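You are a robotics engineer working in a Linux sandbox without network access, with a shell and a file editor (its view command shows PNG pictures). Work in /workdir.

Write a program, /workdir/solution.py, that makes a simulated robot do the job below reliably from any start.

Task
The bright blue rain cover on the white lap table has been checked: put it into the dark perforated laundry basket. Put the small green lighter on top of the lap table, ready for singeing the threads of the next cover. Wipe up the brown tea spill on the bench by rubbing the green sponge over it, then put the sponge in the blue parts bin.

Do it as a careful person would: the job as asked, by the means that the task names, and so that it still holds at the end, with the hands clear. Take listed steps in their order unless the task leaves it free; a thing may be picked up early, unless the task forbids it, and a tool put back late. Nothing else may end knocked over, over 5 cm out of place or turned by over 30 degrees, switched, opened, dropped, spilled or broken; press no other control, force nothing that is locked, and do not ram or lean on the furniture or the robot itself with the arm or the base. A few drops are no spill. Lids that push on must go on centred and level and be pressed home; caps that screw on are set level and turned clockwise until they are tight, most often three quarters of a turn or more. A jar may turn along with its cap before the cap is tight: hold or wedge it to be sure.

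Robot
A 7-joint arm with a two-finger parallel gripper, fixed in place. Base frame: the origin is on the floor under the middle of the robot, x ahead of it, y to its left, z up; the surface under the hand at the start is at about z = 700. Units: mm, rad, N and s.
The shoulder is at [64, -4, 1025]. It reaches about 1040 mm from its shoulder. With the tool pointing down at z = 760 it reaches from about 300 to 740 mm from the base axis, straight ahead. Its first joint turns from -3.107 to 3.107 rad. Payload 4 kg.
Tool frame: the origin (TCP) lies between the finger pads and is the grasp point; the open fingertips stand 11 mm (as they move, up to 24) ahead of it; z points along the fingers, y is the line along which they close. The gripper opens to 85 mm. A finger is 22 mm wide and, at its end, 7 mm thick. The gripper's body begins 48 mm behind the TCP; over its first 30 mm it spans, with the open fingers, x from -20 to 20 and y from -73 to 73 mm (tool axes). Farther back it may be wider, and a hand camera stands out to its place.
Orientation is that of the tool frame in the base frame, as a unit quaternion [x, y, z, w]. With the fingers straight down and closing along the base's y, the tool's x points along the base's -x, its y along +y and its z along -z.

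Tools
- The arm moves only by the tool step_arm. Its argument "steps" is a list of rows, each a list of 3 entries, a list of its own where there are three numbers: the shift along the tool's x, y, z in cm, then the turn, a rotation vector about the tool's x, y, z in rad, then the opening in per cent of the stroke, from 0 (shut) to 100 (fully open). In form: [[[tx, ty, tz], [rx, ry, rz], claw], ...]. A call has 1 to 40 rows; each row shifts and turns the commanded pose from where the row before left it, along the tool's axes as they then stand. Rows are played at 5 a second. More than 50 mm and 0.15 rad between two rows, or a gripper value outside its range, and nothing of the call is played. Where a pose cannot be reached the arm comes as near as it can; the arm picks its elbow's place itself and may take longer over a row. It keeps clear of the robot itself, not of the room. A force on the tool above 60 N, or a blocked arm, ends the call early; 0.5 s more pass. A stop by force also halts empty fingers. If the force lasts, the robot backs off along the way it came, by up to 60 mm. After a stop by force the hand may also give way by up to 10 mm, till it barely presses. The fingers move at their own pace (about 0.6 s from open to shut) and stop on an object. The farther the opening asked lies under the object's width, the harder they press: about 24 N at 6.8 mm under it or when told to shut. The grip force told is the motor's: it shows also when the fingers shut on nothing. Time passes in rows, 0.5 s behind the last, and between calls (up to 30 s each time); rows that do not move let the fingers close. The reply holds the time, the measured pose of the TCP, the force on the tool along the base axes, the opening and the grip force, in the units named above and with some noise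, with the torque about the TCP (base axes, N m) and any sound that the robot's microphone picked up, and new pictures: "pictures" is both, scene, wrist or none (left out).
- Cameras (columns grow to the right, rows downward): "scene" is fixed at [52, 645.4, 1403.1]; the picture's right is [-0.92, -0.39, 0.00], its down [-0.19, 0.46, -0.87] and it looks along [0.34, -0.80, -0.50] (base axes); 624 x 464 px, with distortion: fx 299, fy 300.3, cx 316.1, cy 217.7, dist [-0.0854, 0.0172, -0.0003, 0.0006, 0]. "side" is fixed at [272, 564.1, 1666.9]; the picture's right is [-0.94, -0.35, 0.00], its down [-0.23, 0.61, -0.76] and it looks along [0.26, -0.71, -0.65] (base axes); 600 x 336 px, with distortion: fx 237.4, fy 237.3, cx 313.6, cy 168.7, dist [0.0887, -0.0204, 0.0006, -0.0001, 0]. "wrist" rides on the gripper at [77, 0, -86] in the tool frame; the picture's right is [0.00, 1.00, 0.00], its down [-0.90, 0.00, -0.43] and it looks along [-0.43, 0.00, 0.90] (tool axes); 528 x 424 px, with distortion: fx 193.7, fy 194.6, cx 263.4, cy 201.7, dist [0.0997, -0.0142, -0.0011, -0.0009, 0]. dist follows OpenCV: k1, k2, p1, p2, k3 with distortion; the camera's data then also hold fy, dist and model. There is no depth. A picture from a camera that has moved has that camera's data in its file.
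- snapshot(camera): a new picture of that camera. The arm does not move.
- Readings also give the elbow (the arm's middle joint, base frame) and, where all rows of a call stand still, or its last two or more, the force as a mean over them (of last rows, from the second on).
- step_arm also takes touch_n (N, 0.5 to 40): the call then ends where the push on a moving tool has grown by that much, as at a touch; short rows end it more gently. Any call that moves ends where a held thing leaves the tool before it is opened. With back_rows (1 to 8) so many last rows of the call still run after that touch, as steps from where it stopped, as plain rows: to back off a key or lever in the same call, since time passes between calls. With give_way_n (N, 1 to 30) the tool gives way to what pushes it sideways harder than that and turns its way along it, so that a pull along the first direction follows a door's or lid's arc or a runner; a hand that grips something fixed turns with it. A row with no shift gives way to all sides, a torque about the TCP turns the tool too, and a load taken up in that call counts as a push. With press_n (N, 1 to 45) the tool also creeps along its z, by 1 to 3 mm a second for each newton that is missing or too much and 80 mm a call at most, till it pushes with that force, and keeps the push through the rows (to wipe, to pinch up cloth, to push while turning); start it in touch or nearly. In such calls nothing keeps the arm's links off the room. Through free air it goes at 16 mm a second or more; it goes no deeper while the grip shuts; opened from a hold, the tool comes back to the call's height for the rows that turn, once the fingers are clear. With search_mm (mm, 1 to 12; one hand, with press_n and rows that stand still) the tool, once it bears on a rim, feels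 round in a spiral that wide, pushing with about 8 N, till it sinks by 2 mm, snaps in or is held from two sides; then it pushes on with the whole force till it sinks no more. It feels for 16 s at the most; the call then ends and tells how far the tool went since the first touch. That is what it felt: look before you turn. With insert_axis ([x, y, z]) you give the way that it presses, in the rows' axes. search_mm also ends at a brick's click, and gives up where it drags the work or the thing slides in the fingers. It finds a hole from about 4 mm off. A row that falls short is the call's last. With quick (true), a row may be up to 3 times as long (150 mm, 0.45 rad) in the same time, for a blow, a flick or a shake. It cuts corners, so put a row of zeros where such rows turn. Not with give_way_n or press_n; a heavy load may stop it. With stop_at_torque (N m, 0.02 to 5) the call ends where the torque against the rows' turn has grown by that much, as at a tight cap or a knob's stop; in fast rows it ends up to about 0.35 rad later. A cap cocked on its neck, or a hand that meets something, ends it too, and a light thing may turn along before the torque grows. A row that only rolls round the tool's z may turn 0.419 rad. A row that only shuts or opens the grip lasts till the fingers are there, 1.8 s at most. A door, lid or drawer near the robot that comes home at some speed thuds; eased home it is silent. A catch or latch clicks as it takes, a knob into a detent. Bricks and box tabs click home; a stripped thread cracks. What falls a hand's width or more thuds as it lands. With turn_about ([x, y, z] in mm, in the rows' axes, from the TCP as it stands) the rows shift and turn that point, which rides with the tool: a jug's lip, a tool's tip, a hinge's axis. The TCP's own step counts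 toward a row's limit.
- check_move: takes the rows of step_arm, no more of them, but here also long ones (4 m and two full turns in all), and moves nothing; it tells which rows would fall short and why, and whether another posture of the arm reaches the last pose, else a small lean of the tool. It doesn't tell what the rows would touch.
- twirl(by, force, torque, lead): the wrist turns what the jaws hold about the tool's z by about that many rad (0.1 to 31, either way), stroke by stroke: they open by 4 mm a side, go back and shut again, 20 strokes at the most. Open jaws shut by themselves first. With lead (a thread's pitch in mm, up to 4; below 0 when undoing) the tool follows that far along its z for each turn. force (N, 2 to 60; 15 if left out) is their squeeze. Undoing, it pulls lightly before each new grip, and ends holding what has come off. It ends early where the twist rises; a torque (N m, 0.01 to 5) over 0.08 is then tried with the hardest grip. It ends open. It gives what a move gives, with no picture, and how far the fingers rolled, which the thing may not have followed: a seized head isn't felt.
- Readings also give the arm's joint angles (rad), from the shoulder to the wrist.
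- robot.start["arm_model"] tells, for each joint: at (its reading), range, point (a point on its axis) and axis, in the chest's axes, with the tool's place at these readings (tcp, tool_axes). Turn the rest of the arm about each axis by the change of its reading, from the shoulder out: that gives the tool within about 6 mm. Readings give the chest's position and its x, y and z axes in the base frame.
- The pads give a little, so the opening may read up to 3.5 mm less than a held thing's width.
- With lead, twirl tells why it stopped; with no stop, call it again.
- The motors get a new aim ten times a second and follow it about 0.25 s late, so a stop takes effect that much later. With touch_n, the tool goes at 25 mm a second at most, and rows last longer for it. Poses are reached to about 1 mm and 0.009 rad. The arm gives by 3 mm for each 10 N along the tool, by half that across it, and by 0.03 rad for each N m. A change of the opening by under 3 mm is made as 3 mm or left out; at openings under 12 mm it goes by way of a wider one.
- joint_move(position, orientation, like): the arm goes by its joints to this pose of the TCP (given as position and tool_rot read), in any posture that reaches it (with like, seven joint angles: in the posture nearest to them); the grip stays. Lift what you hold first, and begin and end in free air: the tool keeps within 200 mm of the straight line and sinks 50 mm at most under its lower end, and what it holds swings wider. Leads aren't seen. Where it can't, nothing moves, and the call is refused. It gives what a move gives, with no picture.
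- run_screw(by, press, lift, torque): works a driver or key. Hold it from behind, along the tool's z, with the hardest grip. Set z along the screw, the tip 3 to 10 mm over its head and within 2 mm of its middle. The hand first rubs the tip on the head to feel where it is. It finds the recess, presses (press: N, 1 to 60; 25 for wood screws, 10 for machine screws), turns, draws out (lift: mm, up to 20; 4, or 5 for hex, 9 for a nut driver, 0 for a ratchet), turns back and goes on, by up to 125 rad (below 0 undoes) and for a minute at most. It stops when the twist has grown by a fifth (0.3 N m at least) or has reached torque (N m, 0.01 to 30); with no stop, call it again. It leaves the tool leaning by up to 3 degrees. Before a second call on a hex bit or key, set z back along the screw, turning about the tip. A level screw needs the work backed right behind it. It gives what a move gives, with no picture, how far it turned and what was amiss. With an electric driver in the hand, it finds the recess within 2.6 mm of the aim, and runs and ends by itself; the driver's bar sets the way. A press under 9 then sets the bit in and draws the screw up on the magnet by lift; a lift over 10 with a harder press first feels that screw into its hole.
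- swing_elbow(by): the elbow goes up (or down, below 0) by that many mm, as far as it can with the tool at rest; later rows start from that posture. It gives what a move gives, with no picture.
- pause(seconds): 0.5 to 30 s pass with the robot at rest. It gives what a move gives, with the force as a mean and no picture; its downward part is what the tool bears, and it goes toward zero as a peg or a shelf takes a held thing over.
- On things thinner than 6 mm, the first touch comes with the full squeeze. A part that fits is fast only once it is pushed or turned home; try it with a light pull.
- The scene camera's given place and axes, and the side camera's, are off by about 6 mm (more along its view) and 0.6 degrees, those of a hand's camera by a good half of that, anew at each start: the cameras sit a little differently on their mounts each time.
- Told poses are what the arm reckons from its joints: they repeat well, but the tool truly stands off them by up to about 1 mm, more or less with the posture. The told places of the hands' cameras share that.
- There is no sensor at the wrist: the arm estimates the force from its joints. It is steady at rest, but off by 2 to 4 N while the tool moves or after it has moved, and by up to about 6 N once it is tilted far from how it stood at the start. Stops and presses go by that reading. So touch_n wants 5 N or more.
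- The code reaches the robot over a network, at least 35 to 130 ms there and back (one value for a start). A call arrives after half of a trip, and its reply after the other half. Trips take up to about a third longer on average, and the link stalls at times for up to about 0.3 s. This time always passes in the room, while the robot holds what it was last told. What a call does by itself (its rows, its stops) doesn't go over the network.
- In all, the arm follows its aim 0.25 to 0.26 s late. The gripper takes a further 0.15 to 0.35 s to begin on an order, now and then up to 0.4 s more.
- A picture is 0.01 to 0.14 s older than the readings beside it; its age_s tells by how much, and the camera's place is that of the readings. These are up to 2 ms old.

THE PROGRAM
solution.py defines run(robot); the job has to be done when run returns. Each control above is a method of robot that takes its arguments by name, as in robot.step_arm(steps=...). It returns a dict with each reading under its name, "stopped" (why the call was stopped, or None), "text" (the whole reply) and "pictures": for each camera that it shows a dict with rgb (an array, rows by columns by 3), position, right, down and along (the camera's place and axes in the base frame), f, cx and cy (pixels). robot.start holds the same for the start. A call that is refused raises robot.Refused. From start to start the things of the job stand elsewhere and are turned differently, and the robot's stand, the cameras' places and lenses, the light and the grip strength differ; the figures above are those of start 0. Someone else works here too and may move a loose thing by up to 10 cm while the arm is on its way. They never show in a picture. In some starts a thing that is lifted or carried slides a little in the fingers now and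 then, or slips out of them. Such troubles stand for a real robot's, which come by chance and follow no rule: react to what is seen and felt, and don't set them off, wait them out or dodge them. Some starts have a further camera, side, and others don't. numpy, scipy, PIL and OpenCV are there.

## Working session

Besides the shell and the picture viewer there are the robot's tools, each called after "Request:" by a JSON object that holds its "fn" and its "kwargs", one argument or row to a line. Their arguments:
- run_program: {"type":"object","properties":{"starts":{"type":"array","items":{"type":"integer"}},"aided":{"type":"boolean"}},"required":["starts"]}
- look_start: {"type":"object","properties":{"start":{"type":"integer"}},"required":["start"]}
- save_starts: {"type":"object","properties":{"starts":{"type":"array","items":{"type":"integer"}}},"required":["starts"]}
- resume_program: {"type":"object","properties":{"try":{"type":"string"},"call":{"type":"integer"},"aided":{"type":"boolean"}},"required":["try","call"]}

Start 0 reads:
clock: 0.0
position: [368.4, -75.2, 1259.6]
tool_rot: [0.0, 1.0, 0.0, 0.001]
force: [0.0, 0.0, 0.0]
torque: [0.0, 0.0, 0.0]
gripper_width: 85.1
gripper_force: 0.1
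joint angles: [0.801, 0.093, 1.222, 1.124, -0.096, 1.984, -2.761]
elbow: [97.9, 25.9, 1443.0]
chest position: [-0.2, 0.2, 1024.9]
chest axes: [[1.0, -0.0002, 0.0], [0.0002, 1.0, 0.0], [0.0, 0.0, 1.0]]
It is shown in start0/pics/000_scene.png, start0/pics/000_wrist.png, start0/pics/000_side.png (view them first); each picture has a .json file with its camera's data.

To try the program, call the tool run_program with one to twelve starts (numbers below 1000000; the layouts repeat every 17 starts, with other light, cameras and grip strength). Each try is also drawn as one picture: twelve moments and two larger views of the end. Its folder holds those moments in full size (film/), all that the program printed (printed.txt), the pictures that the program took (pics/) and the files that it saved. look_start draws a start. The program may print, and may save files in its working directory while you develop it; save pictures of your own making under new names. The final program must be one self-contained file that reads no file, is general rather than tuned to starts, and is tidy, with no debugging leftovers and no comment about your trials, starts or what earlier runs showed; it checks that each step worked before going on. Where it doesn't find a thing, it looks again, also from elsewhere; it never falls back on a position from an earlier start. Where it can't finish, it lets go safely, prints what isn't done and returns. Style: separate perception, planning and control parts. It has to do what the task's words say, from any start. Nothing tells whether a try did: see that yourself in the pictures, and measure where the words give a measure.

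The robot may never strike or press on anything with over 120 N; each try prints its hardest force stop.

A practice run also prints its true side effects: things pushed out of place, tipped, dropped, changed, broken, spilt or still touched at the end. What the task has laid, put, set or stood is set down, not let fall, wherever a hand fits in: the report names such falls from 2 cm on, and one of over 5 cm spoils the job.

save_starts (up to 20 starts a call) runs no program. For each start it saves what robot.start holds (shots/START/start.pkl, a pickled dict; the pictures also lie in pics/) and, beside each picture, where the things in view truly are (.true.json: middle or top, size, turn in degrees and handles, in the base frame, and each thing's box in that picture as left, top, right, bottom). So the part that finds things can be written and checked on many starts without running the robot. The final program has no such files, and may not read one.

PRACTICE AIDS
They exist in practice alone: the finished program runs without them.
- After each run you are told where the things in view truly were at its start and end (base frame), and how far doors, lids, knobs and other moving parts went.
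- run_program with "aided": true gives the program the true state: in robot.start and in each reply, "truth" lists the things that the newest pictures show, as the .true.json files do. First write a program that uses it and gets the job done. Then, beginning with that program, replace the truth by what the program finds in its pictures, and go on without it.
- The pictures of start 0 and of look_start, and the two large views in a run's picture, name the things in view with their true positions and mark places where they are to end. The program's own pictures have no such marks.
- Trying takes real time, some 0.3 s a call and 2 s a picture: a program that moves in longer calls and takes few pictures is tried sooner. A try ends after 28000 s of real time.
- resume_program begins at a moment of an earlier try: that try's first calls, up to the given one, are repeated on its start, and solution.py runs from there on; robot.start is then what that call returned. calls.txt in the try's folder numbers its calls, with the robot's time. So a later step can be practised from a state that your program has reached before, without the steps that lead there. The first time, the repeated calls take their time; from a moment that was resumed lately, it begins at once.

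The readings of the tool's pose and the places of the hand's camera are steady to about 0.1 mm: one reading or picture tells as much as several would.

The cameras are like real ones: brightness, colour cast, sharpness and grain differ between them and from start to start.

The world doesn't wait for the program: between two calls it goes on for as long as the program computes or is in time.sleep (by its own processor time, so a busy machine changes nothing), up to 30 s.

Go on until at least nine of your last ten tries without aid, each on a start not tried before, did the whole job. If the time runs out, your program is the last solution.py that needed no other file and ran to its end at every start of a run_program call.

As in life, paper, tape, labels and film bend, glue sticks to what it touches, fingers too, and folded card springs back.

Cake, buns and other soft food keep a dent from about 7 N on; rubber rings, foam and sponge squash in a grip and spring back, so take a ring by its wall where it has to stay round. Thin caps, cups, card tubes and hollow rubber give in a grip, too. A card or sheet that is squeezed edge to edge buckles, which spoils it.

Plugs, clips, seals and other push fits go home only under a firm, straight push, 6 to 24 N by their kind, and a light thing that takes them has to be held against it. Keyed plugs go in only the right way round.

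```bash
cd /workdir; ls -laR . | head -50; cat start0/pics/*.json; nproc; free -g; python3 -c "import sys; print(sys.version)"; pip list 2>/dev/null
```

```text
.:
total 16
drwxr-xr-x  4 agent agent 4096 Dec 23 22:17 .
drwxr-xr-x 22 root  root  4096 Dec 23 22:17 ..
drwxr-xr-x  2 agent agent 4096 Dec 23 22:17 pics
drwxr-xr-x  3 agent agent 4096 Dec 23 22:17 start0

./pics:
total 8
drwxr-xr-x 2 agent agent 4096 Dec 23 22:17 .
drwxr-xr-x 4 agent agent 4096 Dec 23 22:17 ..

./start0:
total 12
drwxr-xr-x 3 agent agent 4096 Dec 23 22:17 .
drwxr-xr-x 4 agent agent 4096 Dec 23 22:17 ..
drwxr-xr-x 2 agent agent 4096 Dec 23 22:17 pics

./start0/pics:
total 1004
drwxr-xr-x 2 agent agent   4096 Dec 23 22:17 .
drwxr-xr-x 3 agent agent   4096 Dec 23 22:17 ..
-rw-r--r-- 1 agent agent    274 Jan  1  1970 000_scene.json
-rw-r--r-- 1 agent agent 377011 Jan  1  1970 000_scene.png
-rw-r--r-- 1 agent agent    276 Jan  1  1970 000_side.json
-rw-r--r-- 1 agent agent 303661 Jan  1  1970 000_side.png
-rw-r--r-- 1 agent agent    270 Jan  1  1970 000_wrist.json
-rw-r--r-- 1 agent agent 317480 Jan  1  1970 000_wrist.png
{"position": [52.0, 645.4, 1403.1], "right": [-0.9202, -0.3914, 0.0], "down": [-0.1943, 0.4569, -0.868], "along": [0.3397, -0.7988, -0.4965], "f": 299.0, "cx": 316.1, "cy": 217.7, "fy": 300.3, "dist": [-0.0854, 0.0172, -0.0003, 0.0006, 0], "model": "radial", "age_s": 0.078}{"position": [272.0, 564.1, 1666.9], "right": [-0.9376, -0.3478, 0.0], "down": [-0.2275, 0.6133, -0.7564], "along": [0.2631, -0.7092, -0.6541], "f": 237.4, "cx": 313.6, "cy": 168.7, "fy": 237.3, "dist": [0.0887, -0.0204, 0.0006, -0.0001, 0], "model": "radial", "age_s": 0.094}{"position": [290.0, -74.4, 1345.5], "right": [-0.001, 1.0, 0.0012], "down": [0.902, 0.0004, 0.4318], "along": [0.4318, 0.0016, -0.902], "f":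 193.7, "cx": 263.4, "cy": 201.7, "fy": 194.6, "dist": [0.0997, -0.0142, -0.0011, -0.0009, 0], "model": "radial", "age_s": 0.101}2
               total        used        free      shared  buff/cache   available
Mem:               3           0           3           0           0           3
Swap:              0           0           0
3.13.15 (main, Aug  5 2026, 12:25:43) [GCC 15.3.0]
```

View /workdir/start0/pics/000_scene.png

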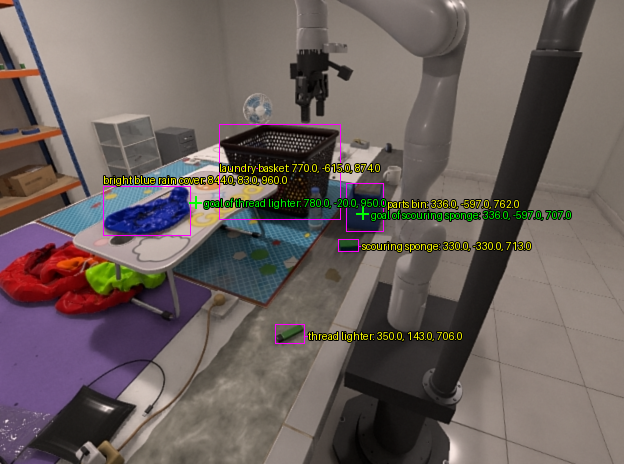

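View /workdir/start0/pics/000_wrist.png

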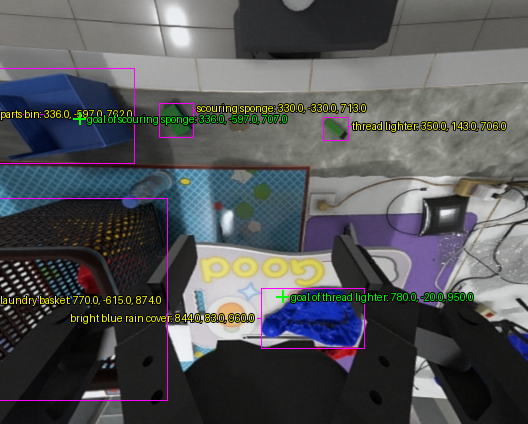

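View /workdir/start0/pics/000_side.png

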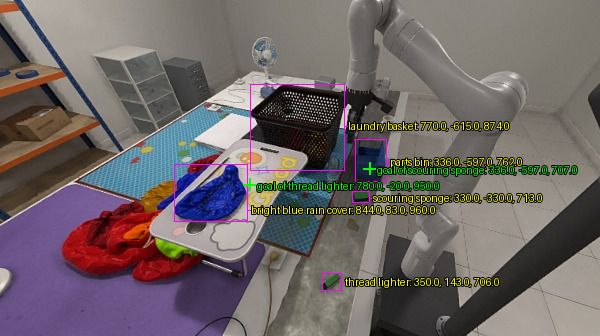

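Request:
{"fn": "save_starts", "kwargs": {
  "starts": [0,1,2,3,4,5,6,7,8,9,10,11,12,13,14,15,16]
}}

```text
shots/0: start.pkl, pics/000_scene.true.json, pics/000_wrist.true.json, pics/000_side.true.json
shots/1: start.pkl, pics/000_scene.true.json, pics/000_wrist.true.json, pics/000_side.true.json
shots/2: start.pkl, pics/000_scene.true.json, pics/000_wrist.true.json, pics/000_side.true.json
shots/3: start.pkl, pics/000_scene.true.json, pics/000_wrist.true.json, pics/000_side.true.json
shots/4: start.pkl, pics/000_scene.true.json, pics/000_wrist.true.json, pics/000_side.true.json
shots/5: start.pkl, pics/000_scene.true.json, pics/000_wrist.true.json, pics/000_side.true.json
shots/6: start.pkl, pics/000_scene.true.json, pics/000_wrist.true.json, pics/000_side.true.json
shots/7: start.pkl, pics/000_scene.true.json, pics/000_wrist.true.json, pics/000_side.true.json
shots/8: start.pkl, pics/000_scene.true.json, pics/000_wrist.true.json, pics/000_side.true.json
shots/9: start.pkl, pics/000_scene.true.json, pics/000_wrist.true.json, pics/000_side.true.json
shots/10: start.pkl, pics/000_scene.true.json, pics/000_wrist.true.json, pics/000_side.true.json
shots/11: start.pkl, pics/000_scene.true.json, pics/000_wrist.true.json, pics/000_side.true.json
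shots/12: start.pkl, pics/000_scene.true.json, pics/000_wrist.true.json, pics/000_side.true.json
shots/13: start.pkl, pics/000_scene.true.json, pics/000_wrist.true.json, pics/000_side.true.json
shots/14: start.pkl, pics/000_scene.true.json, pics/000_wrist.true.json, pics/000_side.true.json
shots/15: start.pkl, pics/000_scene.true.json, pics/000_wrist.true.json, pics/000_side.true.json
shots/16: start.pkl, pics/000_scene.true.json, pics/000_wrist.true.json, pics/000_side.true.json
```

```bash
cd /workdir; ls -R shots/0 shots/1; cat shots/0/pics/*.true.json; python3 -c "
import pickle
d=pickle.load(open('shots/0/start.pkl','rb'))
for k,v in d.items():
    if k=='pictures':
        for c,p in v.items():
            print(c,{a:(b.shape if a=='rgb' else b) for a,b in p.items()})
    else: print(k,':',v)
"; python3 -c "
import numpy, scipy, cv2, PIL; print(numpy.__version__, scipy.__version__, cv2.__version__, PIL.__version__)"
```

```text
shots/0:
pics
start.pkl

shots/0/pics:
000_scene.json
000_scene.png
000_scene.true.json
000_side.json
000_side.png
000_side.true.json
000_wrist.json
000_wrist.png
000_wrist.true.json

shots/1:
pics
start.pkl

shots/1/pics:
000_scene.json
000_scene.png
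000_scene.true.json
000_side.json
000_side.png
000_side.true.json
000_wrist.json
000_wrist.png
000_wrist.true.json
{"time_s": 0.0, "things": [{"name": "bright blue rain cover", "centre": [844.0, 83.0, 960.0], "corners": [[949.0, 197.0, 959.0], [773.0, 185.0, 956.0], [748.0, 39.0, 958.0], [898.0, -77.0, 972.0]], "top_z": 986.0, "own_corners": [[759.0, 169.0, 967.0], [753.0, 32.0, 959.0], [904.0, -70.0, 971.0], [949.0, 197.0, 959.0]], "lies_open": 0.9, "neck": [933.0, 67.0, 953.0], "box": [103, 186, 190, 235]}, {"name": "laundry basket", "centre": [770.0, -615.0, 874.0], "size": [422.0, 442.0, 340.0], "yaw": -90.0, "tilt": 0, "foot_top_z": [704.0, 1044.0], "box": [219, 124, 340, 219]}, {"name": "thread lighter", "centre": [350.0, 143.0, 706.0], "size": [81.0, 24.0, 12.0], "yaw": -124.0, "tilt": 0, "foot_top_z": [700.0, 712.0], "box": [275, 324, 304, 343]}, {"name": "lap table top", "top": [780.0, -20.0, 950.0], "size": [400.0, 260.0], "yaw": -90.0}, {"name": "scouring sponge", "centre": [330.0, -330.0, 713.0], "corners": [[372.0, -334.0, 714.0], [350.0, -292.0, 714.0], [288.0, -326.0, 714.0], [310.0, -368.0, 714.0]], "top_z": 726.0, "box": [338, 239, 358, 251]}, {"name": "parts bin", "centre": [336.0, -597.0, 762.0], "size": [150.0, 235.0, 125.0], "yaw": 11.0, "tilt": 0, "foot_top_z": [700.0, 825.0], "handles": [[357.0, -710.0, 765.0]], "box": [346, 183, 383, 231]}]}{"time_s": 0.0, "things": [{"name": "bright blue rain cover", "centre": [844.0, 83.0, 960.0], "corners": [[949.0, 197.0, 959.0], [773.0, 185.0, 956.0], [748.0, 39.0, 958.0], [898.0, -77.0, 972.0]], "top_z": 986.0, "own_corners": [[759.0, 169.0, 967.0], [753.0, 32.0, 959.0], [904.0, -70.0, 971.0], [949.0, 197.0, 959.0]], "lies_open": 0.9, "neck": [933.0, 67.0, 953.0], "box": [174, 164, 247, 221]}, {"name": "laundry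 basket", "centre": [770.0, -615.0, 874.0], "size": [422.0, 442.0, 340.0], "yaw": -90.0, "tilt": 0, "foot_top_z": [704.0, 1044.0], "box": [250, 84, 344, 170]}, {"name": "thread lighter", "centre": [350.0, 143.0, 706.0], "size": [81.0, 24.0, 12.0], "yaw": -124.0, "tilt": 0, "foot_top_z": [700.0, 712.0], "box": [322, 273, 341, 290]}, {"name": "lap table top", "top": [780.0, -20.0, 950.0], "size": [400.0, 260.0], "yaw": -90.0}, {"name": "scouring sponge", "centre": [330.0, -330.0, 713.0], "corners": [[372.0, -334.0, 714.0], [350.0, -292.0, 714.0], [288.0, -326.0, 714.0], [310.0, -368.0, 714.0]], "top_z": 726.0, "box": [352, 191, 369, 202]}, {"name": "parts bin", "centre": [336.0, -597.0, 762.0], "size": [150.0, 235.0, 125.0], "yaw": 11.0, "tilt": 0, "foot_top_z": [700.0, 825.0], "handles": [[357.0, -710.0, 765.0]], "box": [355, 139, 386, 181]}]}{"time_s": 0.0, "things": [{"name": "bright blue rain cover", "centre": [844.0, 83.0, 960.0], "corners": [[949.0, 197.0, 959.0], [773.0, 185.0, 956.0], [748.0, 39.0, 958.0], [898.0, -77.0, 972.0]], "top_z": 986.0, "own_corners": [[759.0, 169.0, 967.0], [753.0, 32.0, 959.0], [904.0, -70.0, 971.0], [949.0, 197.0, 959.0]], "lies_open": 0.9, "neck": [933.0, 67.0, 953.0], "box": [261, 288, 364, 348]}, {"name": "laundry basket", "centre": [770.0, -615.0, 874.0], "size": [422.0, 442.0, 340.0], "yaw": -90.0, "tilt": 0, "foot_top_z": [704.0, 1044.0], "box": [-32, 198, 167, 400]}, {"name": "thread lighter", "centre": [350.0, 143.0, 706.0], "size": [81.0, 24.0, 12.0], "yaw": -124.0, "tilt": 0, "foot_top_z": [700.0, 712.0], "box": [323, 117, 348, 140]}, {"name": "lap table top", "top": [780.0, -20.0, 950.0], "size": [400.0, 260.0], "yaw": -90.0}, {"name": "scouring sponge", "centre": [330.0, -330.0, 713.0], "corners": [[372.0, -334.0, 714.0], [350.0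, -292.0, 714.0], [288.0, -326.0, 714.0], [310.0, -368.0, 714.0]], "top_z": 726.0, "box": [159, 103, 193, 137]}, {"name": "parts bin", "centre": [336.0, -597.0, 762.0], "size": [150.0, 235.0, 125.0], "yaw": 11.0, "tilt": 0, "foot_top_z": [700.0, 825.0], "handles": [[357.0, -710.0, 765.0]], "box": [-29, 68, 134, 163]}]}stopped : None
text : clock: 0.0
position: [368.4, -75.2, 1259.6]
tool_rot: [0.0, 1.0, 0.0, 0.001]
force: [0.0, 0.0, 0.0]
torque: [0.0, 0.0, 0.0]
gripper_width: 85.1
gripper_force: 0.1
joint angles: [0.801, 0.093, 1.222, 1.124, -0.096, 1.984, -2.761]
elbow: [97.9, 25.9, 1443.0]
chest position: [-0.2, 0.2, 1024.9]
chest axes: [[1.0, -0.0002, 0.0], [0.0002, 1.0, 0.0], [0.0, 0.0, 1.0]]
clock : 0.0
position : [368.4, -75.2, 1259.6]
tool_rot : [0.0, 1.0, 0.0, 0.001]
force : [0.0, 0.0, 0.0]
torque : [0.0, 0.0, 0.0]
gripper_width : 85.1
gripper_force : 0.1
joint angles : [0.801, 0.093, 1.222, 1.124, -0.096, 1.984, -2.761]
elbow : [97.9, 25.9, 1443.0]
chest position : [-0.2, 0.2, 1024.9]
chest axes : [[1.0, -0.0002, 0.0], [0.0002, 1.0, 0.0], [0.0, 0.0, 1.0]]
scene {'position': array([  52. ,  645.4, 1403.1]), 'right': array([-0.9202, -0.3914,  0.    ]), 'down': array([-0.1943,  0.4569, -0.868 ]), 'along': array([ 0.3397, -0.7988, -0.4965]), 'f': 299.0, 'cx': 316.1, 'cy': 217.7, 'fy': 300.3, 'dist': array([-0.0854,  0.0172, -0.0003,  0.0006,  0.    ]), 'model': 'radial', 'age_s': 0.078, 'rgb': (464, 624, 3)}
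wrist {'position': array([ 290. ,  -74.4, 1345.5]), 'right': array([-0.001 ,  1.    ,  0.0012]), 'down': array([9.020e-01, 4.000e-04, 4.318e-01]), 'along': array([ 0.4318,  0.0016, -0.902 ]), 'f': 193.7, 'cx': 263.4, 'cy': 201.7, 'fy': 194.6, 'dist': array([ 0.0997, -0.0142, -0.0011, -0.0009,  0.    ]), 'model': 'radial', 'age_s': 0.101, 'rgb': (424, 528, 3)}
side {'position': array([ 272. ,  564.1, 1666.9]), 'right': array([-0.9376, -0.3478,  0.    ]), 'down': array([-0.2275,  0.6133, -0.7564]), 'along': array([ 0.2631, -0.7092, -0.6541]), 'f': 237.4, 'cx': 313.6, 'cy': 168.7, 'fy': 237.3, 'dist': array([ 0.0887, -0.0204,  0.0006, -0.0001,  0.    ]), 'model': 'radial', 'age_s': 0.094, 'rgb': (336, 600, 3)}
arm_model : {'at': [0.80198, 0.0925, 1.22208, 1.12347, -0.09547, 1.98392, -2.76076], 'range': [[-3.05433, 3.05433], [-2.19911, 2.19911], [-3.05433, 3.05433], [0.03491, 2.53073], [-3.05433, 3.05433], [-2.04204, 2.04204], [-3.05433, 3.05433]], 'point': [[60.0, 0.0, -128.4], [63.9, -3.7, 0.0], [81.9, 5.8, 209.5], [98.0, 25.5, 418.4], [277.8, -39.5, 501.7], [367.9, -75.4, 544.3], [368.1, -75.2, 376.8]], 'axis': [[0.0, 0.0, 1.0], [-0.7187, 0.6953, 0.0], [-0.0642, -0.0663, -0.9957], [0.405, 0.9102, -0.0868], [-0.8501, 0.34, -0.4022], [0.3711, 0.9286, 0.0006], [-0.001, -0.0002, 1.0]], 'slides': [False, False, False, False, False, False, False], 'tcp': [368.3, -75.1, 234.8], 'tool_axes': [[-1.0, -0.0006, -0.001], [-0.0006, 1.0, 0.0002], [0.001, 0.0002, -1.0]]}
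2.3.5 1.16.1 4.12.0 12.3.0
```

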